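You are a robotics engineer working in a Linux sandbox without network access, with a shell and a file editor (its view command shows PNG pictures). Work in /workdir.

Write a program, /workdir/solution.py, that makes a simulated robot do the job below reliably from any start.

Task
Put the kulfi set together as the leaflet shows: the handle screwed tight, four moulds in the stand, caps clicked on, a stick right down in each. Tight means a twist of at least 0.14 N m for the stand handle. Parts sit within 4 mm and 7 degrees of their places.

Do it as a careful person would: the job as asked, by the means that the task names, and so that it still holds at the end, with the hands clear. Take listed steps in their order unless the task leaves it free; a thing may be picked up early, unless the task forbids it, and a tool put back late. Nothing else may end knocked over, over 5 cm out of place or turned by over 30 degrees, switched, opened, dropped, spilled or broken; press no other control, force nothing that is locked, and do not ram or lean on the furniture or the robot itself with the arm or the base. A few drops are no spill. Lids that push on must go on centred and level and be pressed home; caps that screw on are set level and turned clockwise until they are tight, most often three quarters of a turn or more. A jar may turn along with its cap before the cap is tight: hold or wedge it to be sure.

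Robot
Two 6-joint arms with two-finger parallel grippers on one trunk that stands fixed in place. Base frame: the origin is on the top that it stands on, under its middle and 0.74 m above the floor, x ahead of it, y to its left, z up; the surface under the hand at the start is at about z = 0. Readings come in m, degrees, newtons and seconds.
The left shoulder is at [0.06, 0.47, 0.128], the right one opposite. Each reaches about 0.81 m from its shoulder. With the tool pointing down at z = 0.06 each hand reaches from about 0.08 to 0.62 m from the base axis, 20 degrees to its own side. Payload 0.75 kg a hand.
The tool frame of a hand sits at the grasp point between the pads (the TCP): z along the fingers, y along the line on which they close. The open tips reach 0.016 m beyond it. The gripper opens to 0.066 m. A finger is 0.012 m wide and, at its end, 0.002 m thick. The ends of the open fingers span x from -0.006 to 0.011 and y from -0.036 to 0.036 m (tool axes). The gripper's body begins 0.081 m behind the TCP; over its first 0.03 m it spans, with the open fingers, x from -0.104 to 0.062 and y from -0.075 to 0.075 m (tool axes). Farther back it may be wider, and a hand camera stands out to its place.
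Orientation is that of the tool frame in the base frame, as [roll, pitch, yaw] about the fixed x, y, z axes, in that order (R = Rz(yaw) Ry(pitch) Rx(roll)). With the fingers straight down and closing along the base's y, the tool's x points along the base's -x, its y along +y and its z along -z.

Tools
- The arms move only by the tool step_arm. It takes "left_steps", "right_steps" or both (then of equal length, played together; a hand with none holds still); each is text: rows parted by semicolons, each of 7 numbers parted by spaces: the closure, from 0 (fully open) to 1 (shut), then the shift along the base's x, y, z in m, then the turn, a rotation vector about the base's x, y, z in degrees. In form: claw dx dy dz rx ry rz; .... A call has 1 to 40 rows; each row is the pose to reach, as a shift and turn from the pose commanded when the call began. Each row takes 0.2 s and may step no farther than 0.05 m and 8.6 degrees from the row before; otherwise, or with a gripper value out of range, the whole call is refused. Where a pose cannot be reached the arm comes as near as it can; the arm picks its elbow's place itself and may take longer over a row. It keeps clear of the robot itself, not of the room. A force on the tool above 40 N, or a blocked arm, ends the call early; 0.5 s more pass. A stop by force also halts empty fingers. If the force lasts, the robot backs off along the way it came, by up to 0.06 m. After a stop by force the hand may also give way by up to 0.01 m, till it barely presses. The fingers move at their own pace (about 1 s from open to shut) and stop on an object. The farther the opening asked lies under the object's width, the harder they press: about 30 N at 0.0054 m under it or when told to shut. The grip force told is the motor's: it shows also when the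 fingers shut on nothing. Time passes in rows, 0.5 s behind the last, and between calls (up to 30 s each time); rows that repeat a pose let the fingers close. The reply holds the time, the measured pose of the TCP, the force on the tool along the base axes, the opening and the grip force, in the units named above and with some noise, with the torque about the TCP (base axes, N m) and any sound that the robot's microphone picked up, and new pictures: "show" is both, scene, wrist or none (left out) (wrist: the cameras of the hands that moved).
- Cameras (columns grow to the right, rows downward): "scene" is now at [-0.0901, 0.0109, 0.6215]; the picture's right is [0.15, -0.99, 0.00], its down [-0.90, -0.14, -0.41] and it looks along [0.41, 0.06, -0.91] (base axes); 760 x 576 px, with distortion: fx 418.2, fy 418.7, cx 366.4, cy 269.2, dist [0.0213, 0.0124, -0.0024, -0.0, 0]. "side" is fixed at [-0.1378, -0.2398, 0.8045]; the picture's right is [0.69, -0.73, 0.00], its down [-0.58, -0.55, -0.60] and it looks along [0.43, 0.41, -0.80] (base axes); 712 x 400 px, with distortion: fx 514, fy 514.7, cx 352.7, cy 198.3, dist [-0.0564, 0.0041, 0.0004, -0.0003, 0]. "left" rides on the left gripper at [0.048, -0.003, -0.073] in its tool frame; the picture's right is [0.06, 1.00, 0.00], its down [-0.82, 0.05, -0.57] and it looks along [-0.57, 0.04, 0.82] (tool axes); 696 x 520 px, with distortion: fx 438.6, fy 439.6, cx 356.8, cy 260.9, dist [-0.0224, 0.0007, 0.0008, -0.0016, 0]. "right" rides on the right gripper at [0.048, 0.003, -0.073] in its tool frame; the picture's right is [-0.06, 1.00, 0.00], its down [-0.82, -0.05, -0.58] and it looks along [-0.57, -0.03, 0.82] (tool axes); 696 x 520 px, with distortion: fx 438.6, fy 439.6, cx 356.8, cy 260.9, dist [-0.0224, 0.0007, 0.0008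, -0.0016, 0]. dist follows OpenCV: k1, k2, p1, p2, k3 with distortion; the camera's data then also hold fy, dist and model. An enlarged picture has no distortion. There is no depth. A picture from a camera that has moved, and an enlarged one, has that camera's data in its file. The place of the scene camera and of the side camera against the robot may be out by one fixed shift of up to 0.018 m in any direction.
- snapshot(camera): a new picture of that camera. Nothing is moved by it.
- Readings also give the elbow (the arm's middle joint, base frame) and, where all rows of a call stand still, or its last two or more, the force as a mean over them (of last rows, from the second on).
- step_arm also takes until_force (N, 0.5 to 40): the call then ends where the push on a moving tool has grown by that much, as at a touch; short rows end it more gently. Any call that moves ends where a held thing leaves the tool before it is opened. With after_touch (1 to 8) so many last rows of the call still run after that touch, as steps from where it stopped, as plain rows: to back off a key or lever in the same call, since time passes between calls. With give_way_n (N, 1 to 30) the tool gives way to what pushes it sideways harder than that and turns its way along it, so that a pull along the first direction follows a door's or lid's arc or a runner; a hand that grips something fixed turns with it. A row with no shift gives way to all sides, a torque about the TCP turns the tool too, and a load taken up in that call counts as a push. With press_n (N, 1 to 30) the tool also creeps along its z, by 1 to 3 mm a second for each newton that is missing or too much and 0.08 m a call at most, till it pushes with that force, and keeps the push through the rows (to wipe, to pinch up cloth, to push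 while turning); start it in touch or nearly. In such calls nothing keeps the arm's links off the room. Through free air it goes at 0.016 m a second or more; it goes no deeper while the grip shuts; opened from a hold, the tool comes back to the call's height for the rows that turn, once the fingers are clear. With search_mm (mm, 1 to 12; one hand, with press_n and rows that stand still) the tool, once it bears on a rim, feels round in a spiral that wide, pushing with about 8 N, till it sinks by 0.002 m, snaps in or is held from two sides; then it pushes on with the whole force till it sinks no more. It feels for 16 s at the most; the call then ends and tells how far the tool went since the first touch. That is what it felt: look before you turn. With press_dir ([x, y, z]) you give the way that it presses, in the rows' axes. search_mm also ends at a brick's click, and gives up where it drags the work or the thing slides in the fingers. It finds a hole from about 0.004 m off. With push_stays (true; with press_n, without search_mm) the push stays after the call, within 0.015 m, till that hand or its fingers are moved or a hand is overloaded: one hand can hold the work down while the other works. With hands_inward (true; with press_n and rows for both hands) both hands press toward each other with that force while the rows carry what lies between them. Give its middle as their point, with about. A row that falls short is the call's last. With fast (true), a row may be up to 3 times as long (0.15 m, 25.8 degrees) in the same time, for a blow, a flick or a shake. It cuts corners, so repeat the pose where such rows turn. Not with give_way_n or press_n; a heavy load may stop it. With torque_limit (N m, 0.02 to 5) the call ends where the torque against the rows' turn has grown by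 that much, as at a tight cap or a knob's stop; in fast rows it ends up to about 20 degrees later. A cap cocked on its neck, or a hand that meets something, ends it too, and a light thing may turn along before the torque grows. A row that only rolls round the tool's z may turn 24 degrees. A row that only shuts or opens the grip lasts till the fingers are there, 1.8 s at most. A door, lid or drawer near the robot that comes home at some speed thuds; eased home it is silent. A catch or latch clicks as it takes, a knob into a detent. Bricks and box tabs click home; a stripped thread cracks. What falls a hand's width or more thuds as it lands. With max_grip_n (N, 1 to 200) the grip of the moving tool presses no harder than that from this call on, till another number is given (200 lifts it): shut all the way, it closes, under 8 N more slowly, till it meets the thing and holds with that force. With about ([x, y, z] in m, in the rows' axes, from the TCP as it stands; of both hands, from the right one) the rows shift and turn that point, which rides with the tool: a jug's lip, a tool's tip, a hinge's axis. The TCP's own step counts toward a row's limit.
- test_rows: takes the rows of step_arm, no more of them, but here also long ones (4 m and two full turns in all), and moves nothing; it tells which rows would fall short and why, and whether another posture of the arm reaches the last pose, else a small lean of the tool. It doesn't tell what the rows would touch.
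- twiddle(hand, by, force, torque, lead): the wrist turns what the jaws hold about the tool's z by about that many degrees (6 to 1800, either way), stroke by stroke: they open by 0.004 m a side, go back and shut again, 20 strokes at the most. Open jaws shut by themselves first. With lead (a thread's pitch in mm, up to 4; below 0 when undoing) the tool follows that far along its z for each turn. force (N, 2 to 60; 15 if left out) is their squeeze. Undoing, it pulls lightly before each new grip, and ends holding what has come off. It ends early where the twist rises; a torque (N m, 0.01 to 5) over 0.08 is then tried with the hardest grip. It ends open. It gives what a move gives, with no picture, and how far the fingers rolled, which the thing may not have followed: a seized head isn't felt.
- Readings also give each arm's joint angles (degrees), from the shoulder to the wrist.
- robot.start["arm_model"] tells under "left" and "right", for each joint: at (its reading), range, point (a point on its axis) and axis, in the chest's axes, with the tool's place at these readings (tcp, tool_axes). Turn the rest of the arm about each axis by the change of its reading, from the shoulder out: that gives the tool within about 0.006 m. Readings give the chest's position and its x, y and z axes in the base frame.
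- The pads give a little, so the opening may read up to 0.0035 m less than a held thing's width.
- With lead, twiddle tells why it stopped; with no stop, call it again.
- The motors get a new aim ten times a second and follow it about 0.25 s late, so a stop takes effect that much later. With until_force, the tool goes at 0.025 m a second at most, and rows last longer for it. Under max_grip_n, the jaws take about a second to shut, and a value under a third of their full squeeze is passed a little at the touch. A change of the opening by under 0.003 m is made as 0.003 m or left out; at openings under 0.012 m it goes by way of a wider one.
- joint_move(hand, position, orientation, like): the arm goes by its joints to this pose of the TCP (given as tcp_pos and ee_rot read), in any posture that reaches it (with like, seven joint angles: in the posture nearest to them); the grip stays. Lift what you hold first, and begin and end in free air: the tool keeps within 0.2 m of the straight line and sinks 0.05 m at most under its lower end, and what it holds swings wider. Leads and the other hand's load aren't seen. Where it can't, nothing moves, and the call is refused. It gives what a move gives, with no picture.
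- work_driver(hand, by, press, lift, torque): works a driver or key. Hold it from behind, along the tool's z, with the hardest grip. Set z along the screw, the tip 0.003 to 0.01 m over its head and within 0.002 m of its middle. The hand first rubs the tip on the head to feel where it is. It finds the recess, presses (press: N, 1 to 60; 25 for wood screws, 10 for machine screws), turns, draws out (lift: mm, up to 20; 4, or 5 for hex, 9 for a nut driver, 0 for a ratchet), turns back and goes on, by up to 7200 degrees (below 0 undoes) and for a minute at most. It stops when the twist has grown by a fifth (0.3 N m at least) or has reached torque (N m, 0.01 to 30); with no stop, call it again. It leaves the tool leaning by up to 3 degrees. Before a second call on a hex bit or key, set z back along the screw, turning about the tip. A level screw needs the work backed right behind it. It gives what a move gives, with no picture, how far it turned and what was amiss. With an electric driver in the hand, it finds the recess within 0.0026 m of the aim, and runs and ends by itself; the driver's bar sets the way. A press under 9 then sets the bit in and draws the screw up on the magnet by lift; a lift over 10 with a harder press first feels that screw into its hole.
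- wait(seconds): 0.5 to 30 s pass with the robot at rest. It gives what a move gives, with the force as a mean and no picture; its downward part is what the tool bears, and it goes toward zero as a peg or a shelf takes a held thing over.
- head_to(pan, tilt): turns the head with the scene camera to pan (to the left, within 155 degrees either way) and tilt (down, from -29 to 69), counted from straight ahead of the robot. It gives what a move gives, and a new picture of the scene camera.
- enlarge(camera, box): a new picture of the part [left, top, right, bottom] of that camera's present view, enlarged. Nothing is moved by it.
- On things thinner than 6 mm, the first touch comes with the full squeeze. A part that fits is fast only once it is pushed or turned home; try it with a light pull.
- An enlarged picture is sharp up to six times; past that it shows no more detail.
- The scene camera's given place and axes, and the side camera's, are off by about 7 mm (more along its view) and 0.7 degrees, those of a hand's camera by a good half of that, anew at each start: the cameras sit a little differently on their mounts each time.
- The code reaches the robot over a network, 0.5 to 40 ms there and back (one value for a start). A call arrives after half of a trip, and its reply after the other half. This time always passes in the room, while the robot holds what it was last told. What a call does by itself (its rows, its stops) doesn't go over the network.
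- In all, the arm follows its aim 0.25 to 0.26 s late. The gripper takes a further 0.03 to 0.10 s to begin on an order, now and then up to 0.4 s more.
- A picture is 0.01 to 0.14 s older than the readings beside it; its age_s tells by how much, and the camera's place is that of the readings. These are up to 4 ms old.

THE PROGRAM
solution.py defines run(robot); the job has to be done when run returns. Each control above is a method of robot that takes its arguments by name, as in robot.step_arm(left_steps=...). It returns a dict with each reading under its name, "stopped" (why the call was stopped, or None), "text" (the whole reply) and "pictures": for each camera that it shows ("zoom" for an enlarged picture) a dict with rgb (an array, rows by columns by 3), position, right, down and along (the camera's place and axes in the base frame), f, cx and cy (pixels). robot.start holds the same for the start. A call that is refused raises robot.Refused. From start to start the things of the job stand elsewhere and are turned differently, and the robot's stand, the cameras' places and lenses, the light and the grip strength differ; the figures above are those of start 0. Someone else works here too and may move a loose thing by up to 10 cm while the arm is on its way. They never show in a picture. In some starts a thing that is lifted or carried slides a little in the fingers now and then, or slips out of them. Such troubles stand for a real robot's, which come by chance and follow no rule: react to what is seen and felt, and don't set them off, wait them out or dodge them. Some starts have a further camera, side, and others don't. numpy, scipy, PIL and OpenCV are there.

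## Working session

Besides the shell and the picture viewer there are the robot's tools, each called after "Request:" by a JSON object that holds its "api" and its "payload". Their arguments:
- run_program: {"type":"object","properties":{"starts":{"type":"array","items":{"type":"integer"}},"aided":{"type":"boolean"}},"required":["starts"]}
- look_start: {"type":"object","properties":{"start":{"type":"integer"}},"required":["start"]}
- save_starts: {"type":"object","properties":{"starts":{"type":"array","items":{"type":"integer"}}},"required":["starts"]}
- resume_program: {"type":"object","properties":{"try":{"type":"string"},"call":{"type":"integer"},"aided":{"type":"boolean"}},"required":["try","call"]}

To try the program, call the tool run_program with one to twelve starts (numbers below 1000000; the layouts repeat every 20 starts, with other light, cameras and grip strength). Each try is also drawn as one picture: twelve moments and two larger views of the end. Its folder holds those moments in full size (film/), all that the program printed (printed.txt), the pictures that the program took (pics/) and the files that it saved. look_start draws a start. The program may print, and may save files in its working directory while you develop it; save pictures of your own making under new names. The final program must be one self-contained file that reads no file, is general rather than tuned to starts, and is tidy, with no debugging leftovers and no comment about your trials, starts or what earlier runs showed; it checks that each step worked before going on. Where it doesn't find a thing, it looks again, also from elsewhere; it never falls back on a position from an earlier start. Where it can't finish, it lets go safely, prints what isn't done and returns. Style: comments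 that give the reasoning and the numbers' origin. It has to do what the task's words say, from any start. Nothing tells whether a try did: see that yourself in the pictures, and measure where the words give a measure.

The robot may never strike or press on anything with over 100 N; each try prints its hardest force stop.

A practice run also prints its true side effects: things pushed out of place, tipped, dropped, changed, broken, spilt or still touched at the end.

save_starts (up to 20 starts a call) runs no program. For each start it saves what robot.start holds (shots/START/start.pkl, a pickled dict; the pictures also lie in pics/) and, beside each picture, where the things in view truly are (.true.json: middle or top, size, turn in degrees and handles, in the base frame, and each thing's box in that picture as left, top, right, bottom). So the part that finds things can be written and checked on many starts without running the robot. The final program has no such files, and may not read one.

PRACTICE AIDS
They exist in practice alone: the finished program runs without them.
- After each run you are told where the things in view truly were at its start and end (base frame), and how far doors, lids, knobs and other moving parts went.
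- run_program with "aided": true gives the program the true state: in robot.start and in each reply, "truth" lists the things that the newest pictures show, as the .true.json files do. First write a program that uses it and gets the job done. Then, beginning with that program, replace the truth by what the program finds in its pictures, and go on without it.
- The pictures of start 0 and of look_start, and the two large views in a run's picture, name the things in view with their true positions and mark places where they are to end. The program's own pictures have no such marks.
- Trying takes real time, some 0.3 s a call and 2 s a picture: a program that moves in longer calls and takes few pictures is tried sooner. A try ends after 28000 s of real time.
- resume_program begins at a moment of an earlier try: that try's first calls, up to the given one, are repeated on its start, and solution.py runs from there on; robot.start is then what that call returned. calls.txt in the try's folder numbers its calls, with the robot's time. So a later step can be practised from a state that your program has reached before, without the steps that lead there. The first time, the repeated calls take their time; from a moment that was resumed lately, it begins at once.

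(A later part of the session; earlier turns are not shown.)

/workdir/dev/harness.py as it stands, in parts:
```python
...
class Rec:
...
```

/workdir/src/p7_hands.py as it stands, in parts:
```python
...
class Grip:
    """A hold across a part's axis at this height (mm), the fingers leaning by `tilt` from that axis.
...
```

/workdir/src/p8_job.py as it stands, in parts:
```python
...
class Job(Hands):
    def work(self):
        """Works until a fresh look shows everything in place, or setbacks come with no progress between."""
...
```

```bash
cd /workdir && cat src/p7*.py
```

```text
# ---------------------------------------------------------------------------------------------
# Taking hold of parts and setting them down
# ---------------------------------------------------------------------------------------------

class Grip:
    """A hold across a part's axis at this height (mm), the fingers leaning by `tilt` from that axis.

    `pad` is the spot between the pads that is put on the axis. The hand looks before it grips, and
    withdraws afterwards, from `back` mm away.
    """

    def __init__(self, height, tilt, width, play=16, pad=(4.3, 0, 9), back=70):
        self.pad = np.array(pad) * MM
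        self.in_hand = shift(self.pad) @ inv(pose(hand_axes(0, tilt * DEG), height * MM * Z))
        self.width, self.opening = width * MM, min((width + play) * MM, OPEN)
        self.back = shift(-back * MM * Z)
        self.axial = tilt == 0
        self.spoilt = False     # set on a hold with which the part would not go into its seat

    def tool(self, T, near):
        """The tool's pose for a part at T. The part is round: of all sides, the one nearest to `near`."""
        R = (inv(T) @ near @ self.in_hand)[:3, :3]
        return T @ spin(np.arctan2(R[1, 0] - R[0, 1], R[0, 0] + R[1, 1])) @ inv(self.in_hand)


# Straight down on the knob, on the wrist's own axis, so that rolling the hand turns the handle.
KNOB = Grip(111, 0, 27.4, pad=(0, 0, 0), back=35)
# Grips with steep tilts serve to right a part that has fallen over.
GRIPS = {'handle': [KNOB, Grip(111, 20, 27.4), Grip(111, 45, 27.4), Grip(80, 60, 10), Grip(70, 90, 10)],
         'mould': [Grip(62, 45, 37), Grip(62, 60, 37), Grip(50, 90, 34), Grip(44, 135, 33)],
         'cap': [Grip(12.3, tilt, 47.6, play=13) for tilt in (20, 35, 50)]
         + [Grip(7, tilt, 47.6, play=13) for tilt in (-135, 142)],
         'stick': [Grip(120, tilt, 5) for tilt in (45, 60, 75)]
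         + [Grip(118, tilt, 5, pad=(x, 0, z)) for tilt, x, z in ((90, 4.3, 13), (65, 2, 14))]}
# The fingertips' lower corners on a cap's top, one each side of its boss.
PRESSES = [Grip(14, tilt, 27, play=0, pad=(9.3, 0, 15), back=50) for tilt in (15, 30, 45)]
RING_GRIPS = [Grip(48, tilt, 44.6) for tilt in (20, 40)]
LIFT = 45 * MM                  # frees a stick from its hole, 32 mm deep, and a mould from its cradle


class Hands(Cell):
    def stance(self, arm, T, grip, lift=LIFT, spare=()):
        """The best side from which to hold a part at T, to lift or lower it: the cost and the tool's pose."""
        if stands_up(T):
            spins = np.arange(0, 360, 10) * DEG
        else:
            spins = heading_of(-T[2, :3]) - heading_of(grip.in_hand[2, :3]) + np.array([0, -20, 20]) * DEG

        def cost(tool):
            rate = self.room.rate(arm, [tool @ grip.back, tool, lifted(tool, lift)], grip.opening, spare)
            thin = grip.width < 6 * MM and stands_up(T)
            return rate + self.poor_view(arm, T, tool, lift) if thin and rate < np.inf else rate

        tools = [T @ spin(angle) @ inv(grip.in_hand) for angle in spins]
        return min(((cost(tool), tool) for tool in tools), key=first)

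    def poor_view(self, arm, T, tool, lift):
        """The cost of other sticks in line with this one, and of hiding a lifted stick's tip from the head."""
        in_line = sum(abs(place(inv(tool), stick.centre())[1]) < 15 * MM for stick in self.room.all('stick')
                      if not stick.arm and 25 * MM < np.linalg.norm(stick.T[:3, 3] - T[:3, 3]) < 0.11)
        if lift == LIFT:
            return 1.5 * in_line
        centres, radii = arm.balls(arm.reach(lifted(tool, lift)), 0)
        tip, eye = lifted(T, lift)[:3, 3], self.head.whole.T[:3, 3]
        ray = tip + np.outer(np.arange(30, 330, 8) * MM, unit(eye - tip))
        free = min((cdist(ray, centres[0]) - radii).min(), self.room.distance(ray).min())
        return 0.5 * in_line + 8 * np.clip(1 - free / (12 * MM), 0, 1)

    def sight(self, arm, part, turns=(0,)):
        """A resting part's pose as this hand's camera sees it."""
        view, others = arm.look(), self.room.besides(part)
        trust = belief(6 * MM, 2 * MM, 2 * DEG, 8 * DEG, pivot=part.centre() - part.T[:3, 3])
        slid = search(view, part.shape, [part.T @ spin(turn * DEG) for turn in turns], 50, others)
        T, share = max((fit([view], part.shape, T, trust, others=others, blurs=(8, 6, 4, 3, 2, 1.5, 1))
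                        for T in [part.T] + [T for _, T in slid[:2]]), key=lambda result: result[1])
        note('sight', part.kind, round(share, 2), gs(part.T, T))
        if share < 0.5:
            raise Trouble(f'the {part.kind} is not where it was')
        return T

    def approach(self, arm, part, grip):
        """Brings the open fingers up to a grip, looking on the way; returns the tool's pose for it."""
        arm.jaws(grip.opening)
        for _ in range(3):
            cost, tool = self.stance(arm, part.T, grip, spare=[part])
            if cost == np.inf:
                break
            self.go(arm, arm.reach(tool @ grip.back))
            for back in (grip.back, shift(-22 * MM * Z)):
                if back is not grip.back:
                    arm.way_out = tool @ grip.back
                    arm.glide(tool @ back)
                was, part.T = part.centre(), self.sight(arm, part)
                tool = grip.tool(part.T, tool)
                if np.linalg.norm(part.centre() - was) > 8 * MM:
                    self.withdraw(arm)
                    break
            else:
                arm.glide(tool @ shift(-10 * MM * Z), 0.03)
                arm.settle(tool @ shift(-10 * MM * Z), grip.pad, 1.2 * MM)
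                return tool
        raise Trouble(f'the {arm.side} hand cannot get at the {part.kind}')

    def withdraw(self, arm):
        way_out, arm.way_out = arm.way_out, None
        if way_out is not None:
            arm.glide(way_out)

    def close_in(self, arm, tool, grip, name):
        """Goes the last bit to a grip and shuts the fingers on it."""
        arm.glide(tool, 0.02)
        if np.linalg.norm(gap(tool, arm.tool())[:3]) > 7 * MM:
            raise Trouble(f'the fingers are blocked on their way to the {name}')
        if grip.pad[2] > 12 * MM:
            # Something this thin is only caught with the fingertips right down on what it lies on.
            arm.press(7, tool)
            arm.relax()
        else:
            arm.settle(tool, grip.pad, 1.2 * MM)
        arm.jaws(0)
        note('gripped', name, arm.opening(), gs(tool, arm.tool()))
        # The pads give, so the opening may read up to 3.5 mm less than the width.
        if not max(grip.width - 5 * MM, 1.2 * MM) < arm.opening() < grip.width + 3 * MM:
            closed_to = arm.opening()
            arm.jaws(grip.opening)
            raise Trouble(f'the fingers closed to {closed_to / MM:.0f} mm on the {name}')

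    def take(self, arm, part, grip):
        self.close_in(arm, self.approach(arm, part, grip), grip, part.kind)
        arm.held, part.arm, part.grip, part.seat = part, arm, copy.copy(grip), None
        # The pads have drawn the part, or the hand, onto their middle plane.
        T = inv(arm.tool()) @ part.T
        on_axis = T[:3, 3] + (grip.pad - T[:3, 3]) @ T[:3, 2] * T[:3, 2]
        part.grip.in_hand = (shift(on_axis * (1, 0, 1)) @ pose(swing(T[:3, 2], T[:3, 2] * (1, 0, 1)))
                             @ shift(-on_axis) @ T)
        arm.way_out = lifted(arm.tool(), LIFT)
        self.withdraw(arm)
        self.inspect(arm)

    def holds(self, arm):
        return arm.held is not None and arm.opening() > 0.25 * arm.held.grip.width

    def inspect(self, arm):
        """Measures how the part lies in the hand, for it may have slid."""
        part, tool = arm.held, arm.tool()
        if not self.holds(arm):
            raise Trouble(f'the {part.kind} has slipped from the fingers')
        view, expected, pad = arm.look(), tool @ part.grip.in_hand, place(tool, part.grip.pad)
        # Between flat pads a part can only slide in their plane and turn about their normal.
        trust = belief(3 * MM, 0.7 * MM, 1 * DEG, 5 * DEG, tool[:3, [2, 0, 1]], pad - expected[:3, 3])
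        fits = [fit([view], part.shape, expected, trust, blurs=blurs) for blurs in ((3, 2, 1.5), (12, 8, 6, 4, 3, 2, 1.5))]
        if max(share for _, share in fits) < 0.68:
            slid = [shift(pad + drop * MM * expected[:3, 2]) @ pose(rot(turn * DEG * tool[:3, 1])) @ shift(-pad) @ expected
                    for drop in (-14, -7, 0, 7) for turn in (-14, 0, 14)]
            fits += [(T, share - 0.05) for T, share in (fit([view], part.shape, T, trust, blurs=(8, 6, 4, 3, 2, 1.5)) for T in slid)]
        T, share = max(fits, key=lambda result: result[1])
        note('in hand', part.kind, round(share, 2), gs(part.grip.in_hand, inv(tool) @ T), arm.opening())
        part.T = T if share > 0.45 else expected
        part.grip.in_hand = inv(tool) @ part.T

    def carry(self, arm, goal, hover):
        """Takes the held part to this height above its goal."""
        cost, tool = self.stance(arm, goal, arm.held.grip, hover)
        if cost == np.inf:
            raise Trouble(f'the {arm.held.kind} lies badly in the fingers')
        self.go(arm, arm.reach(lifted(tool, hover)))

    def lower(self, arm, goal, entry, axis=Z):
        """Lowers the held part from `entry` above its goal till it bears; False if it is stopped short.

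        The arm is soft, so a stage of 16 mm can't press with more than about 10 N.
        """
        grip = arm.held.grip
        tool, foot = grip.tool(goal, arm.tool()), grip.in_hand[:3, 3]
        arm.glide(shift(entry * axis) @ tool, 0.03)
        arm.settle(shift(entry * axis) @ tool, foot)
        for height in np.linspace(entry, 3 * MM, int(entry / (16 * MM)) + 2)[1:]:
            arm.glide(shift(height * axis) @ tool, 0.02)
            note('down', round(height / MM), gs(shift(height * axis) @ tool, arm.tool()))
            if place(arm.tool(), foot)[2] - goal[2, 3] > height + 8 * MM:
                return False
        arm.press(8, shift(3 * MM * axis) @ tool)
        arm.relax()
        note('landed', gs(tool, arm.tool()))
        return place(arm.tool(), foot)[2] - goal[2, 3] < 6.7 * MM

    def let_go(self, arm):
        part, grip = arm.held, arm.held.grip
        part.T = arm.tool() @ grip.in_hand
        arm.held = part.arm = part.grip = None
        arm.way_out = arm.tool() @ grip.back
        arm.jaws(grip.opening)
        self.withdraw(arm)

    def set_down(self, arm, goal):
        """Puts the held part on the bare table, to be taken up by another grip or the other hand."""
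        part = arm.held
        self.carry(arm, goal, LIFT)
        arm.way_out = arm.tool()
        self.inspect(arm)
        self.lower(arm, goal, 14 * MM)
        self.let_go(arm)
        part.T = self.sight(arm, part)
```

```bash
cd /workdir && cat src/p8*.py; cat dev/harness.py dev/mock.py; cat solution.py
```

```text
# ---------------------------------------------------------------------------------------------
# The job
# ---------------------------------------------------------------------------------------------

# Heights above its seat (mm): at which a part's foot is 4 to 6 mm short of the stud, ring, rim or
# hole that it has to meet, and at which it hovers for a look before that.
ENTRY = {'handle': 13, 'mould': 56, 'cap': 15, 'stick': 104}
HOVER = {'handle': 30, 'mould': 65, 'cap': 38, 'stick': 112}
RELAY = 6       # what setting a part down on the way costs, on the scale of Room.rate


class Job(Hands):
    def work(self):
        """Works until a fresh look shows everything in place, or setbacks come with no progress between."""
        setbacks, least_left = 0, np.inf
        while setbacks < 10:
            try:
                self.take_stock()
                if not self.left_to_do():
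                    return
                for _ in range(40):
                    self.next_step()
                    if not self.left_to_do():
                        break
            except Trouble as trouble:
                print(f'Looking again: {trouble}.')
                note('TROUBLE', trouble)
            left = sum(self.left_to_do().values())
            setbacks, least_left = 0 if left < least_left else setbacks + 1, min(left, least_left)
        self.give_up()

    def left_to_do(self):
        left = {kind: len(seats) - sum(part.seat is not None and (part.fast or kind in ('mould', 'stick'))
                                       for part in self.room.all(kind)) for kind, seats in SEATS.items()}
        return {kind: count for kind, count in left.items() if count}

    def clear_hands(self):
        """Takes both hands out of the work; a part that is still held comes along."""
        for arm in self.arms:
            if arm.held and not self.holds(arm):
                self.room.parts.remove(arm.held)
                arm.held = None
            if arm.way_out is not None and not arm.held and arm.closure == 1:
                arm.jaws(arm.opening() + 14 * MM)
            self.withdraw(arm)
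        for arm in self.arms:
            self.park(arm)

    def take_stock(self):
        if self.head is None:
            self.begin()
        self.clear_hands()
        self.survey()
        if not self.calibrated:
            self.calibrate()
            self.survey()
        compare(self); checkpoint(self, f"{STATE['n']}")

    def give_up(self):
        try:
            for arm in self.arms:
                if self.holds(arm):
                    rests = [shift(spot) @ T for spot in self.free_spots() for T in LIES[arm.held.kind][::3]]
                    self.set_down(arm, min(rests, key=lambda T: self.stance(arm, T, arm.held.grip)[0]))
            self.clear_hands()
        except Trouble as trouble:
            print(f'Stopping here: {trouble}.')
        print('Not done:', ', '.join(f'{count} x {kind}' for kind, count in self.left_to_do().items()) or 'the last check')

    def next_step(self):
        room, kind = self.room, next(iter(self.left_to_do()))
        held = next((arm.held for arm in self.arms if arm.held), None)
        loose = next((part for part in room.all(kind) if part.seat is not None and not part.fast), None)
        if held:
            self.bring(held.kind)
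        elif kind == 'handle' and not any(self.reaches_knob(arm, room.stand.T) for arm in self.arms):
            self.drag_stand()
        elif kind == 'handle' and loose:
            self.screw(loose)
        elif kind == 'cap' and loose:
            self.click(loose)
        else:
            if all(part.seat is not None for part in room.all(kind)):
                self.look_around(kind)
            self.bring(kind)
        checkpoint(self, f"{STATE['n']}")

    # -- planning

    def free_spots(self):
        """A few places on the bare table, with room round them and near to both arms."""
        spots = self.room.ground()
        spots = spots[(spots[:, 2] == 0) & (spots[:, 0] > 0.115)]
        merit = (4 * self.room.distance(spots + 10 * MM * Z, table=False).clip(max=0.075)
                 - cdist(spots, [arm.shoulder for arm in self.arms]).max(axis=1))
        chosen = []
        for _ in range(3):
            chosen.append(spots[merit.argmax()])
            merit[np.linalg.norm(spots - chosen[-1], axis=1) < 60 * MM] = -np.inf
        return chosen

    def plan(self, kind):
        """The cheapest way to get one more part of this kind into a seat, if need be by way of the table.

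        Returns the cost and the first move: part, its pose, arm and grip, then a seat or a pose on the table.
        """
        room = self.room
        parts = [part for part in room.all(kind) if part.seat is None]
        held = [part for part in parts if part.arm]
        # What lies askew on the stand is in the way of the rest.
        parts = held or [part for part in parts if np.hypot(*(part.centre() - room.stand.centre())[:2]) < 76 * MM] or parts
        holds = list(itertools.product(self.arms, GRIPS[kind])) + [(part.arm, part.grip) for part in held]

        def costs(T, holds, lift=LIFT, spare=()):
            return {(arm, grip): self.stance(arm, T, grip, lift, spare)[0] for arm, grip in holds}

        onward = dict.fromkeys(holds, (np.inf, None))

        def offer(costs, extra, goal):
            for hold, cost in costs.items():
                onward[hold] = min(onward[hold], (cost + extra, goal), key=first)

        fit_to_seat = [(arm, grip) for arm, grip in holds if (grip.axial or kind != 'handle') and not grip.spoilt]
        for seat in room.free_seats(kind):
            offer(costs(room.seat_pose(kind, seat), fit_to_seat, HOVER[kind] * MM, parts if len(parts) == 1 else ()), 0, seat)
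        if held:
            starts = [(part, part.T, {(part.arm, part.grip): 0}) for part in held]
        else:
            # A stick is the same at both ends.
            flipped = [(part, part.T @ lying(135, -90)) for part in parts if kind == 'stick' and not stands_up(part.T)]
            starts = [(part, T, costs(T, holds, spare=[part])) for part, T in [(part, part.T) for part in parts] + flipped]

        def best():
            return min(((cost + onward[hold][0], part, T, *hold, onward[hold][1])
                        for part, T, options in starts for hold, cost in options.items()), key=first)

        if best()[0] > 2 * RELAY:
            rests = [shift(spot - place(T, SHAPES[kind].middle) * (1, 1, 0)) @ T
                     for spot in self.free_spots() for T in each_way(RESTS[kind], range(0, 360, 30))]
            for T, options in 2 * [(T, costs(T, holds)) for T in rests]:
                offer(options, RELAY + min(cost + onward[hold][0] for hold, cost in options.items()), T)
        return best()

    def bring(self, kind):
        cost, part, T, arm, grip, goal = self.plan(kind)
        note('PLAN', kind, round(cost, 1), ps(T), arm.side, round(np.degrees(np.arccos(-grip.in_hand[2, 2]))), goal if isinstance(goal, int) else goal is not None and ps(goal))
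        if cost == np.inf:
            raise Trouble(f'no hand can bring a {kind} to the stand')
        if not arm.held:
            part.T = T
            self.take(arm, part, grip)
        if isinstance(goal, int):
            self.put_in(arm, goal)
        else:
            self.set_down(arm, goal)

    # -- the steps

    def put_in(self, arm, seat):
        part, room = arm.held, self.room
        hover = HOVER[part.kind] * MM
        self.carry(arm, room.seat_pose(part.kind, seat), hover)
        above = arm.tool()
        for misses in range(4):
            arm.way_out = above
            self.inspect(arm)
            goal = self.aim(arm, seat)
            # After a miss, the same aim would miss again.
            aside = shift(room.random.normal(size=3) * (1, 1, 0) * min(misses, 1.5) * MM)
            if self.lower(arm, aside @ goal, ENTRY[part.kind] * MM, goal[:3, 2]):
                break
            self.withdraw(arm)
        else:
            part.grip.spoilt = True
            raise Trouble(f'the {part.kind} does not go in')
        self.let_go(arm)
        part.T = self.sight(arm, part)
        note('placed', gs(goal, part.T))
        if not sits_on(part.T, goal, part.shape):
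            raise Trouble(f'the {part.kind} sits askew')
        part.seat, part.T = seat, room.seat_pose(part.kind, seat)

    def aim(self, arm, seat):
        """Where the held part has to go. Part and target are taken from one camera, whose errors so cancel."""
        part, room = arm.held, self.room
        if part.kind == 'handle':
            T = self.sight(arm, room.stand)
            room.move_stand(on_table(T))
            return shift(place(T, 63 * MM * Z) - 9 * MM * Z)
        if part.kind == 'cap':
            return self.sight(arm, room.on_seat('mould', seat)) @ shift(78 * MM * Z)
        if part.kind == 'mould':
            self.watch_stand()
            return room.seat_pose('mould', seat)
        # The hand's camera does not see a stick's tip, but the head does.
        cap, tool = room.on_seat('cap', seat), arm.tool()
        view = self.head_view(place(cap.T, 40 * MM * Z), 45 * MM)
        blurs = (14, 10, 7, 5, 3, 2, 1.5)
        T, share = fit([view], CAP, cap.T, belief(4 * MM, 0.1 * MM, 1 * DEG, 1 * DEG), others=room.besides(cap), blurs=blurs)
        note('cap by head', round(share, 2), gs(cap.T, T))
        if share < 0.5:
            raise Trouble('the stand is not where it was')
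        hole, foot = place(T, 15 * MM * Z), room.seat_pose('stick', seat)[:3, 3]
        pad = place(tool, part.grip.pad) - part.T[:3, 3]
        trust = belief(2 * MM, 2 * MM, 0.5 * DEG, 3 * DEG, tool[:3, [2, 0, 1]], pad) + belief(1, 1.5 * MM, 1, 1)
        turned = [shift(part.T[:3, 3] + pad) @ pose(rot(a * DEG * tool[:3, 1])) @ shift(-part.T[:3, 3] - pad) @ part.T
                  for a in (0, -3, 3, -6, 6)]
        T, share = max((fit([view], STICK, T, trust, part.T, room.besides(part), blurs) for T in turned),
                       key=lambda result: result[1])
        note('stick by head', round(share, 2), gs(part.T, T))
        if share > 0.5:
            part.T, part.grip.in_hand = T, inv(tool) @ T
        return pose(swing(Z, hole - foot), foot)

    def click(self, cap):
        """Presses a cap home with the fingertips, harder step by step, until it is heard to snap."""
        cost, arm, grip = min(((self.stance(arm, cap.T, grip, spare=[cap])[0], arm, grip)
                               for arm in self.arms for grip in PRESSES), key=first)
        tool = self.approach(arm, cap, grip)
        arm.glide(lifted(tool, 4 * MM), 0.02)
        arm.settle(lifted(tool, 4 * MM), grip.pad, 1.2 * MM)
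        for force in range(12, 37, 4):
            reply = arm.press(force, tool)
            cap.fast = 'heard: snap' in reply['text']
            note('press', force, gs(tool, arm.tool()), reply['stopped'], extra(reply), reply[arm.side + '_contact_force'])
            if cap.fast or reply['stopped'] or tool[2, 3] - arm.tool()[2, 3] > 9 * MM:
                break
        arm.relax()
        self.withdraw(arm)
        if cap.fast:
            cap.T = self.room.seat_pose('cap', cap.seat)
        else:
            cap.T, cap.seat = self.sight(arm, cap), None    # it has to come off and go on anew

    def reaches_knob(self, arm, stand):
        """Whether the hand can come straight down on the handle, with some reach to spare."""
        towards = heading_of(stand[:3, 3] - arm.shoulder)
        return arm.solve(pose(hand_axes(towards, 0), stand[:3, 3] + 0.225 * Z)) is not None

    def screw(self, handle):
        """Turns the handle by strokes of 300 degrees, some five in all, until the twist rises."""
        room = self.room
        cost, arm = min(((self.stance(arm, handle.T, KNOB, 0, [handle])[0], arm) for arm in self.arms), key=first)
        arm.glide(self.approach(arm, handle, KNOB), 0.02)
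        for stroke in range(12):
            arm.roll(-160 * DEG)
            idle = arm.roll(-148 * DEG)     # the wrist's own friction
            stand = self.sight(arm, room.stand, range(0, 90, 6))
            room.move_stand(on_table(stand))
            self.close_in(arm, KNOB.tool(shift(stand[:3, 3] + 56 * MM * Z), arm.tool()), KNOB, 'handle')
            # Bearing down keeps the stand from turning along; much harder, the fingers slide down the knob.
            force, twists = np.clip(2 * stroke - 2, 8, 14), []
            for angle in range(-125, 151, 25):
                twists.append(arm.roll(angle * DEG, force) - idle)
                # 0.14 N m is asked for; the reading is good to some hundredths.
                handle.fast = len(twists) > 1 and min(twists[-2:]) > 0.2
                if handle.fast:
                    break
            note('stroke', stroke, idle, np.round(twists, 2), ps(stand))
            arm.relax()
            arm.jaws(KNOB.opening)
            if handle.fast:
                room.move_stand(on_table(self.sight(arm, room.stand, range(0, 90, 6))))
                handle.T = room.seat_pose('handle', 0)
                arm.way_out = arm.tool() @ KNOB.back
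                return self.withdraw(arm)
        raise Trouble('the handle does not get tight')

    def drag_stand(self):
        """Slides the stand by one of its rings, by as little as brings its stud under a hand."""
        room, stand = self.room, self.room.stand
        offsets = sorted(itertools.product(range(-120, 121, 15), range(-120, 121, 15), [0]), key=np.linalg.norm)
        for offset in np.array(offsets) * MM:
            way = np.concatenate([place(stand.T, STAND.skin) + t * offset for t in (0.25, 0.5, 0.75, 1)])
            if (any(self.reaches_knob(arm, shift(offset - 8 * MM * unit(offset)) @ stand.T) for arm in self.arms)
                    and room.distance(way, [stand, *room.seated()], table=False).min() > 4 * MM):
                break
        else:
            raise Trouble('there is no free place for the stand within reach')
        rings = [stand.T @ shift([x * MM, y * MM, 0]) for x, y in RINGS]
        cost, tool, arm, grip = min(((*self.stance(arm, T, grip, 0), arm, grip) for arm in self.arms
                                     for grip in RING_GRIPS for T in rings), key=first)
        if cost == np.inf:
            raise Trouble('no hand can get at the stand')
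        arm.jaws(grip.opening)
        self.go(arm, arm.reach(tool @ grip.back))
        self.watch_stand()
        arm.way_out = tool @ grip.back
        self.close_in(arm, tool, grip, 'stand')
        start = arm.tool()
        arm.way_out = None
        try:
            arm.glide(shift(offset) @ start, 0.03)
        finally:
            room.move_stand(on_table(arm.tool() @ inv(start) @ stand.T))
            arm.way_out = arm.tool() @ grip.back
        arm.relax()
        arm.jaws(grip.opening)
        self.withdraw(arm)
        self.watch_stand()


def run(robot):
    Job(robot).work()
# development harness: loads src/p*.py into this module, adds logging, overlays and checkpoints
import sys, os, glob, pickle, time, json, traceback
for _f in sorted(glob.glob('/workdir/src/p*.py')): exec(compile(open(_f).read(), _f, 'exec'), globals())
np.set_printoptions(suppress=True, linewidth=200, precision=4)
STATE = {'n': 0, 't': 0, 'k': 0, 'truth': {}, 'overlay': True}
LOG = open('log.txt', 'w') if 'runs' in os.getcwd() or os.environ.get('DEVLOG') else open(os.devnull, 'w')
def note(*a):
    print(f"[{STATE['n']} {STATE['t']:.0f}s]", *a, file=LOG, flush=True)
def ps(T):
    return f"({T[0,3]*1e3:.1f},{T[1,3]*1e3:.1f},{T[2,3]*1e3:.1f}) z({np.degrees(T[0,2]):.1f},{np.degrees(T[1,2]):.1f},{T[2,2]:.2f})"
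def gs(A, B):
    g = gap(A, B); return f"{(g[:3]*1e3).round(1)}mm {np.degrees(g[3:]).round(1)}deg"
class Rec:
    def __init__(s, robot): s.r = robot; s.start = robot.start; s.Refused = robot.Refused; s.calls = open('detail.txt', 'w'); s.all = open('all.pkl', 'wb')
    def __getattr__(s, name):
        def call(**k):
            r = getattr(s.r, name)(**k); STATE['n'] += 1; STATE['t'] = r.get('time_s', STATE['t'])
            if r.get('truth'): STATE['truth'] = r['truth']
            pickle.dump((name, k, {a: b for a, b in r.items() if a != 'pictures'}), s.all); s.all.flush()
            side = k.get('hand') or ('left' if 'left_steps' in k else 'right' if 'right_steps' in k else None)
            kk = {a: (b.count(';') + 1 if a.endswith('_steps') else b) for a, b in k.items()}
            extra = [l for l in r.get('text', '').split('\n') if l and not l.startswith(('left_', 'right_', 'time_s', 'chest', 'head pan')) and 'joints allow' not in l]
            print(STATE['n'], STATE['t'], name, kk, r.get('stopped') or '', *([r[side + x] for x in ('_tcp_pos', '_contact_force', '_ft_torque', '_gripper_width')] if side and 'left_tcp_pos' in r else []), extra if name not in ('snapshot', 'enlarge') else '', file=s.calls, flush=True)
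            return r
        return call
def draw(view, items, name=None, crop=True):
    im = np.clip(view.rgb, 0, 255).astype(np.uint8)[..., ::-1].copy(); im[view.masked > 0] //= 2
    for shape, T, colour in items:
        for u, v in view.outline(shape, T)[1]: cv2.circle(im, (int(u * 4), int(v * 4)), 3, colour, -1, cv2.LINE_AA, 2)
    if name: os.makedirs('ov', exist_ok=True); cv2.imwrite(f'ov/{name}.jpg', im)
    return im
_fit = fit
def fit(views, shape, T, trust, expected=None, others=(), **k):
    R, share = _fit(views, shape, T, trust, expected, others, **k)
    if STATE['overlay'] and max(v.size[0] for v in views) < 1000:
        kind = next((n for n, s in SHAPES.items() if s is shape), 'wires'); STATE['k'] += 1
        for i, v in enumerate(views): draw(v, [(shape, T if expected is None else expected, (255, 0, 0)), (shape, R, (0, 255, 0))], f"{STATE['n']:04d}_{STATE['k']:03d}{'abc'[i]}_{kind}_{int(share*100)}")
    return R, share
class _P(pickle.Pickler):
    def persistent_id(s, o):
        if isinstance(o, Rec): return 'robot'
        if isinstance(o, (Turned, Wires)): return next((n for n, v in globals().items() if v is o), None)
def checkpoint(job, name):
    with open(f'ck_{name}.pkl', 'wb') as f: _P(f).dump((job, STATE['n']))
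    note('checkpoint', name)
def restore(path, robot=None):
    class U(pickle.Unpickler):
        def persistent_load(s, pid): return robot if pid == 'robot' else globals()[pid]
    job, STATE['n'] = U(open(path, 'rb')).load()
    for a in job.arms:
        if not hasattr(a, 'command'): a.command = a.undrooped(a.joints()) + a.slack
    return job
def true_parts(things):
    out = []
    for t in things:
        kind = {'kulfi stand': 'stand', 'kulfi mould': 'mould', 'mould cap': 'cap', 'kulfi stick': 'stick', 'stand handle': 'handle'}.get(t['name'])
        if not kind: continue
        R = rot(t['yaw'] * DEG * Z) @ rot((-90 * DEG if t['tilt'] > 60 else 0) * X)
        out.append(Part(kind, pose(R, t['centre']) @ shift(-SHAPES[kind].middle)))
    return out

_pano = Head.panorama
def _panorama(self):
    v = _pano(self); n = STATE['n']
    cv2.imwrite(f'pano{n}.png', np.clip(v.rgb[..., ::-1], 0, 255).astype(np.uint8)); pickle.dump((v.f, v.c, v.T), open(f'pano{n}.pkl', 'wb'))
    return v
Head.panorama = _panorama
def compare(c):
    c.link.call('snapshot', camera='scene')
    out = []
    for t in true_parts(STATE['truth']):
        P = c.room.all(t.kind)
        d = min(([round(x * 1e3) for x in p.centre() - t.centre()] for p in P), key=np.linalg.norm) if P else None
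        out.append(f'{t.kind}{d}')
    note('vs truth', ' '.join(out), {k: len(c.room.all(k)) for k in COUNTS})

def extra(r): return [l for l in r.get('text', '').split('\n') if l and not l.startswith(('left_', 'right_', 'time_s', 'chest', 'head pan')) and 'joints allow' not in l]
def zoom(c, point, r, name):
    v = c.head_view(point, r); draw(v, [], f"{STATE['n']:04d}_{name}"); return v
# kinematic stand-in for the simulator: no pictures, perception stubbed; runs the whole job on a layout's true places
import sys; sys.path.insert(0, '/workdir/dev')
import harness as H
from harness import *
class Mock:
    class Refused(Exception): pass
    def __init__(s, start): s.start = start; s.r = {k: v for k, v in start.items() if k != 'pictures'}; s.t = 0; s.n = 0; s.turned = 0
    def bind(s, job): s.job = job; s.cmd = {a.side: a.chain(a.command)[0] for a in job.arms}
    def reply(s, **k): s.n += 1; STATE['n'] = s.n; STATE['t'] = s.t; s.r = {**s.r, 'stopped': None, 'text': 'heard: snap', 'time_s': s.t, **k}; return s.r
    def step_arm(s, **k):
        out = {}
        for a in s.job.arms:
            if a.side + '_steps' not in k: continue
            rows = np.array([r.split() for r in k[a.side + '_steps'].split(';')], float); s.t += .5 + .2 * len(rows)
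            assert len(rows) <= 40
            P = [np.eye(4)] + [nudge(np.eye(4), r[1:] * np.repeat([1, DEG], 3)) for r in rows]
            for A, B in zip(P, P[1:]): g = gap(A, B); assert np.linalg.norm(g[:3]) <= .05 and np.linalg.norm(g[3:]) <= 8.6 * DEG, g
            s.cmd[a.side] = nudge(s.cmd[a.side], rows[-1, 1:] * np.repeat([1, DEG], 3))
            q = a.solve(s.cmd[a.side], 14 * DEG); assert q is not None
            q = q + DROOP * a.weight_torques(q); old = a.joints(); q = np.clip(old, q - STICTION, q + STICTION)
            if s.contact: q = np.r_[s.contact[0][:5], q[5]]
            T = a.chain(q)[0]; w = OPEN * (1 - rows[-1, 0])
            if rows[-1, 0] > .99: w = s.width; s.turned += abs(q[5] - old[5]) if s.contact else 0
            out.update({a.side + '_tcp_pos': T[:3, 3], a.side + '_ee_rot': Rotation.from_matrix(T[:3, :3]).as_euler('xyz', degrees=True), a.side + '_joint angles': np.insert(np.degrees(q), 2, 0), a.side + '_gripper_width': w, a.side + '_ft_torque': [0, 0, .4 if s.turned > 7 and w < .03 else .1]})
        return s.reply(**out)
    contact = None; width = 0
    def joint_move(s, hand, position, orientation, like):
        s.cmd[hand] = pose(Rotation.from_euler('xyz', orientation, degrees=True).as_matrix(), position); return s.reply()
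    def __getattr__(s, name): return lambda **k: s.reply()
def layout(n):
    th = {}
    for f in glob.glob(f'/workdir/shots/{n}/pics/*.true.json'):
        for t in json.load(open(f))['things']: th[(t['name'], tuple(t['centre']))] = t
    things = list(th.values()); parts = true_parts(things); get = lambda name: next((t for t in things if t['name'] == name), None)
    lv = lambda t: shift([*t['centre'][:2], 0]) @ spin((t['yaw'] + 90) * DEG)
    tray = lv(get('cap tray')); parts.append(Part('cap tray', tray))
    m = [p for p in parts if p.kind == 'mould']; parts.append(Part('mould tray', shift(np.mean([p.centre() for p in m], axis=0) * (1, 1, 0)) @ spin(heading_of(m[0].T[:3, 2]))))
    L = get('kulfi leaflet'); parts.append(Part('leaflet', (lv(L) @ shift([-.098, 0, 0]) if L else shift([tray[0, 3] + .16, tray[1, 3] + .12, 0])) @ lying(3, 60)))
    for p in parts:
        if p.kind == 'stand': p.T = on_table(p.T)
    return parts
def make(n, change=None):
    robot = Mock(pickle.load(open(f'/workdir/shots/{n}/start.pkl', 'rb'))); job = Job(robot); robot.bind(job)
    job.room.parts = layout(n); job.room.stand = job.room.all('stand')[0]; job.calibrated = True
    if change: change(job)
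    class Hd:
        def __init__(s, link): s.whole = s; s.T = shift([-.09, .01, .62])
    H.Head = Hd; H.compare = H.checkpoint = lambda *a, **k: None
    Hands.sight = lambda s, arm, part, *a, **k: part.T
    def inspect(s, arm): arm.held.T = arm.tool() @ arm.held.grip.in_hand
    Hands.inspect = inspect; Cell.survey = lambda s: None; Cell.watch_stand = lambda s: 0
    Job.aim = lambda s, arm, seat: s.room.seat_pose(arm.held.kind, seat)
    if not hasattr(Hands, '_close_in'): Hands._close_in, Arm._press, Arm._roll = Hands.close_in, Arm.press, Arm.roll
    def close_in(s, arm, tool, grip, name): robot.width = grip.width - .001; s._close_in(arm, tool, grip, name)
    def press(s, force, T): robot.contact = [s.reach(T)]; r = s._press(force, T); robot.contact = None; return r
    def roll(s, to, force=0): robot.contact = [s.joints()] if force else None; r = s._roll(to, force); robot.contact = None; return r
    Hands.close_in, Arm.press, Arm.roll = close_in, press, roll
    return job
if __name__ == '__main__':
    for n in map(int, sys.argv[1:]):
        out = []
        def note_(*a):
            if a[0] == 'PLAN': out.append(f"{a[1][0]}{a[2]}{a[4][0].upper()}{a[5]}>{a[6] if isinstance(a[6], int) else 'T'}")
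            if a[0] == 'gripped' and a[1] == 'stand': out.append('DRAG')
            if a[0] == 'TROUBLE': out.append('!')
        H.note = note_; job = make(n); t = time.time(); job.work()
        print(n, job.room.stand.T[:2, 3].round(2), f'{time.time() - t:.0f}s cpu {STATE["t"]:.0f}s {STATE["n"]}', *out, flush=True)
import sys; sys.path.insert(0, '/workdir/dev')
import harness as H
from harness import *
def run(robot):
    robot = Rec(robot); c = Cell(robot); c.begin(); c.head.panorama()
    pickle.dump({k: v for k, v in c.link.reading.items() if k != 'pictures'}, open('parked.pkl', 'wb'))
    c.link.call('snapshot', camera='scene'); pickle.dump(STATE['truth'], open('truth.pkl', 'wb'))
```

```bash
cd /workdir && python - <<'E'
import re
p='src/p7_hands.py'; s=open(p).read()
s=s.replace("'mould': [Grip(62, 45, 37), Grip(62, 60, 37), Grip(50, 90, 34), Grip(44, 135, 33)],","'mould': [Grip(72, 30, 39), Grip(72, 45, 39), Grip(62, 60, 37), Grip(62, 75, 37), Grip(50, 90, 34), Grip(44, 135, 33)],")
open(p,'w').write(s)
E
cat > solution.py <<'E'
import sys; sys.path.insert(0,'/workdir/dev')
from harness import *
def run(robot):
    Job(Rec(robot)).work()
E
(python dev/mock.py 0 1 > /tmp/m0.txt 2>&1 &) ; python dev/mock.py 2 3 > /tmp/m1.txt 2>&1; sleep 10; cat /tmp/m0.txt /tmp/m1.txt
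```

```text
0 [0.31 0.11] 92s cpu 704s 395 h6.7R45>T h0.4L0>0 m2.5L60>1 m2.5L75>2 m8.0L90>T m0.9R45>3 m8.9L60>T m1.1R45>0 c2.1L20>1 c2.1R35>3 c2.2L20>2 c2.8R50>0 s0.6R45>3 s0.9R60>0 s1.0L45>1 s1.2L45>2
2 [ 0.35 -0.05] 72s cpu 649s 383 h1.5R0>0 m2.4L75>2 m3.1L60>1 m7.8L90>T m0.8R45>0 m8.1L90>T m0.9R45>3 c1.8R20>3 c2.0R35>0 c2.1R35>2 c4.4L50>1 s0.5R45>3 s0.6R45>0 s0.7R45>2 s3.1R45>1
3 [0.3  0.07] 75s cpu 676s 394 h6.9R45>T h0.6L0>0 m2.5L60>1 m2.6L60>2 m2.8L75>3 m8.3L90>T m0.9R45>0 c1.9R20>3 c2.1R35>0 c2.4L20>2 c3.0L20>1 s0.6R45>0 s0.7R45>3 s1.5R45>2 s7.0L65>1
```

Request:
{"api": "run_program", "payload": {"starts": [0,2], "aided": true}}

```text
start 0: the program crashed; ended at 842 s after 532 calls; force stops 0; side effects: kulfi stick3 is still touched; picture: runs/019_start0/film.png
truly, at the start (base frame, m): kulfi stand middle [0.313, 0.115, 0.032], turned -74.0 degrees; kulfi mould middle [0.246, 0.375, 0.03], turned -90.0 degrees; kulfi stick middle [0.215, -0.18, 0.072], turned -90.0 degrees; kulfi mould middle [0.246, 0.295, 0.03], turned -90.0 degrees; kulfi stick middle [0.259, -0.182, 0.072], turned -90.0 degrees; kulfi mould middle [0.374, 0.375, 0.03], turned -90.0 degrees; kulfi stick middle [0.303, -0.18, 0.072], turned -90.0 degrees; kulfi mould middle [0.374, 0.295, 0.03], turned -90.0 degrees; kulfi stick middle [0.35, -0.18, 0.072], turned -90.0 degrees; mould cap middle [0.217, -0.045, 0.015], turned -90.0 degrees; mould cap middle [0.279, -0.1, 0.015], turned -90.0 degrees; mould cap middle [0.341, -0.045, 0.015], turned -90.0 degrees; mould cap middle [0.403, -0.1, 0.015], turned -90.0 degrees; stand handle middle [0.408, -0.18, 0.065], turned -90.0 degrees; cap tray middle [0.31, -0.115, 0.018], turned -90.0 degrees; mould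 tray middle [0.31, 0.335, 0.013], turned -90.0 degrees
truly, at the end (base frame, m): kulfi stand middle [0.314, 0.117, 0.032], turned -91.0 degrees; kulfi mould middle [0.351, 0.153, 0.048], turned 161.0 degrees; kulfi stick middle [0.214, -0.18, 0.072], turned -90.0 degrees; kulfi mould middle [0.35, 0.081, 0.048], turned 19.0 degrees; kulfi stick middle [0.259, -0.18, 0.072], turned -90.0 degrees; kulfi mould middle [0.276, 0.081, 0.048], turned -99.0 degrees; kulfi stick middle [0.304, -0.18, 0.072], turned -90.0 degrees; kulfi mould middle [0.277, 0.152, 0.048], turned -89.0 degrees; kulfi stick middle [0.278, 0.077, 0.189], turned -142.0 degrees; mould cap middle [0.277, 0.152, 0.093], turned 24.0 degrees; mould cap middle [0.35, 0.081, 0.093], turned 18.0 degrees; mould cap middle [0.351, 0.153, 0.093], turned -130.0 degrees; mould cap middle [0.276, 0.081, 0.093], turned -33.0 degrees; stand handle middle [0.314, 0.117, 0.115], turned 170.0 degrees; cap tray middle [0.309, -0.115, 0.018], turned -90.0 degrees; kulfi leaflet middle [0.566, 0.026, 0.133], turned -91.0 degrees
Traceback (most recent call last):
  File "solution.py", line 4, in run
    Job(Rec(robot)).work()
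    ~~~~~~~~~~~~~~~~~~~~^^
  File "/workdir/src/p8_job.py", line 24, in work
    self.next_step()
    ~~~~~~~~~~~~~~^^
  File "/workdir/src/p8_job.py", line 87, in next_step
    self.bring(kind)
    ~~~~~~~~~~^^^^^^
  File "/workdir/src/p8_job.py", line 155, in bring
    self.put_in(arm, goal)
    ~~~~~~~~~~~^^^^^^^^^^^
  File "/workdir/src/p8_job.py", line 169, in put_in
    goal = self.aim(arm, seat)
  File "/workdir/src/p8_job.py", line 210, in aim
    T, share = max((fit([view], STICK, T, trust, part.T, room.besides(part), blurs) for T in turned),
               ~~~^^^^^^^^^^^^^^^^^^^^^^^^^^^^^^^^^^^^^^^^^^^^^^^^^^^^^^^^^^^^^^^^^^^^^^^^^^^^^^^^^^^
  File "/workdir/src/p8_job.py", line 210, in <genexpr>
    T, share = max((fit([view], STICK, T, trust, part.T, room.besides(part), blurs) for T in turned),
                    ~~~^^^^^^^^^^^^^^^^^^^^^^^^^^^^^^^^^^^^^^^^^^^^^^^^^^^^^^^^^^^^
TypeError: fit() takes from 4 to 6 positional arguments but 7 were given

start 2: the program crashed; ended at 821 s after 511 calls; force stops 0; side effects: kulfi stick3 is still touched; picture: runs/019_start2/film.png
truly, at the start (base frame, m): kulfi stand middle [0.355, -0.046, 0.032], turned -87.0 degrees; kulfi mould middle [0.296, 0.225, 0.03], turned -90.0 degrees; kulfi stick middle [0.265, -0.33, 0.072], turned -90.0 degrees; kulfi mould middle [0.296, 0.145, 0.03], turned -90.0 degrees; kulfi stick middle [0.309, -0.332, 0.072], turned -90.0 degrees; kulfi mould middle [0.424, 0.225, 0.03], turned -90.0 degrees; kulfi stick middle [0.353, -0.33, 0.072], turned -90.0 degrees; kulfi mould middle [0.424, 0.145, 0.03], turned -90.0 degrees; kulfi stick middle [0.4, -0.33, 0.072], turned -90.0 degrees; mould cap middle [0.267, -0.195, 0.015], turned -90.0 degrees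; mould cap middle [0.329, -0.25, 0.015], turned -90.0 degrees; mould cap middle [0.391, -0.195, 0.015], turned -90.0 degrees; mould cap middle [0.453, -0.25, 0.015], turned -90.0 degrees; stand handle middle [0.458, -0.33, 0.065], turned -90.0 degrees; cap tray middle [0.36, -0.265, 0.018], turned -90.0 degrees; mould tray middle [0.36, 0.185, 0.013], turned -90.0 degrees
truly, at the end (base frame, m): kulfi stand middle [0.35, -0.053, 0.032], turned -119.0 degrees; kulfi mould middle [0.336, -0.004, 0.048], turned 168.0 degrees; kulfi stick middle [0.265, -0.33, 0.072], turned -90.0 degrees; kulfi mould middle [0.4, -0.04, 0.048], turned 157.0 degrees; kulfi stick middle [0.309, -0.332, 0.072], turned -90.0 degrees; kulfi mould middle [0.3, -0.067, 0.048], turned -133.0 degrees; kulfi stick middle [0.353, -0.33, 0.072], turned -90.0 degrees; kulfi mould middle [0.364, -0.103, 0.048], turned 2.0 degrees; kulfi stick middle [0.363, -0.104, 0.186], turned -76.0 degrees; mould cap middle [0.4, -0.04, 0.093], turned 95.0 degrees; mould cap middle [0.364, -0.103, 0.093], turned 60.0 degrees; mould cap middle [0.3, -0.067, 0.093], turned 145.0 degrees; mould cap middle [0.336, -0.004, 0.093], turned -66.0 degrees; stand handle middle [0.35, -0.053, 0.115], turned 166.0 degrees; kulfi leaflet middle [0.614, -0.14, 0.133], turned -88.0 degrees; cap tray middle [0.36, -0.265, 0.018], turned -90.0 degrees
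Looking again: the cap is not where it was.
Traceback (most recent call last):
  File "solution.py", line 4, in run
    Job(Rec(robot)).work()
    ~~~~~~~~~~~~~~~~~~~~^^
  File "/workdir/src/p8_job.py", line 24, in work
    self.next_step()
    ~~~~~~~~~~~~~~^^
  File "/workdir/src/p8_job.py", line 87, in next_step
    self.bring(kind)
    ~~~~~~~~~~^^^^^^
  File "/workdir/src/p8_job.py", line 155, in bring
    self.put_in(arm, goal)
    ~~~~~~~~~~~^^^^^^^^^^^
  File "/workdir/src/p8_job.py", line 169, in put_in
    goal = self.aim(arm, seat)
  File "/workdir/src/p8_job.py", line 210, in aim
    T, share = max((fit([view], STICK, T, trust, part.T, room.besides(part), blurs) for T in turned),
               ~~~^^^^^^^^^^^^^^^^^^^^^^^^^^^^^^^^^^^^^^^^^^^^^^^^^^^^^^^^^^^^^^^^^^^^^^^^^^^^^^^^^^^
  File "/workdir/src/p8_job.py", line 210, in <genexpr>
    T, share = max((fit([view], STICK, T, trust, part.T, room.besides(part), blurs) for T in turned),
                    ~~~^^^^^^^^^^^^^^^^^^^^^^^^^^^^^^^^^^^^^^^^^^^^^^^^^^^^^^^^^^^^
TypeError: fit() takes from 4 to 6 positional arguments but 7 were given
```

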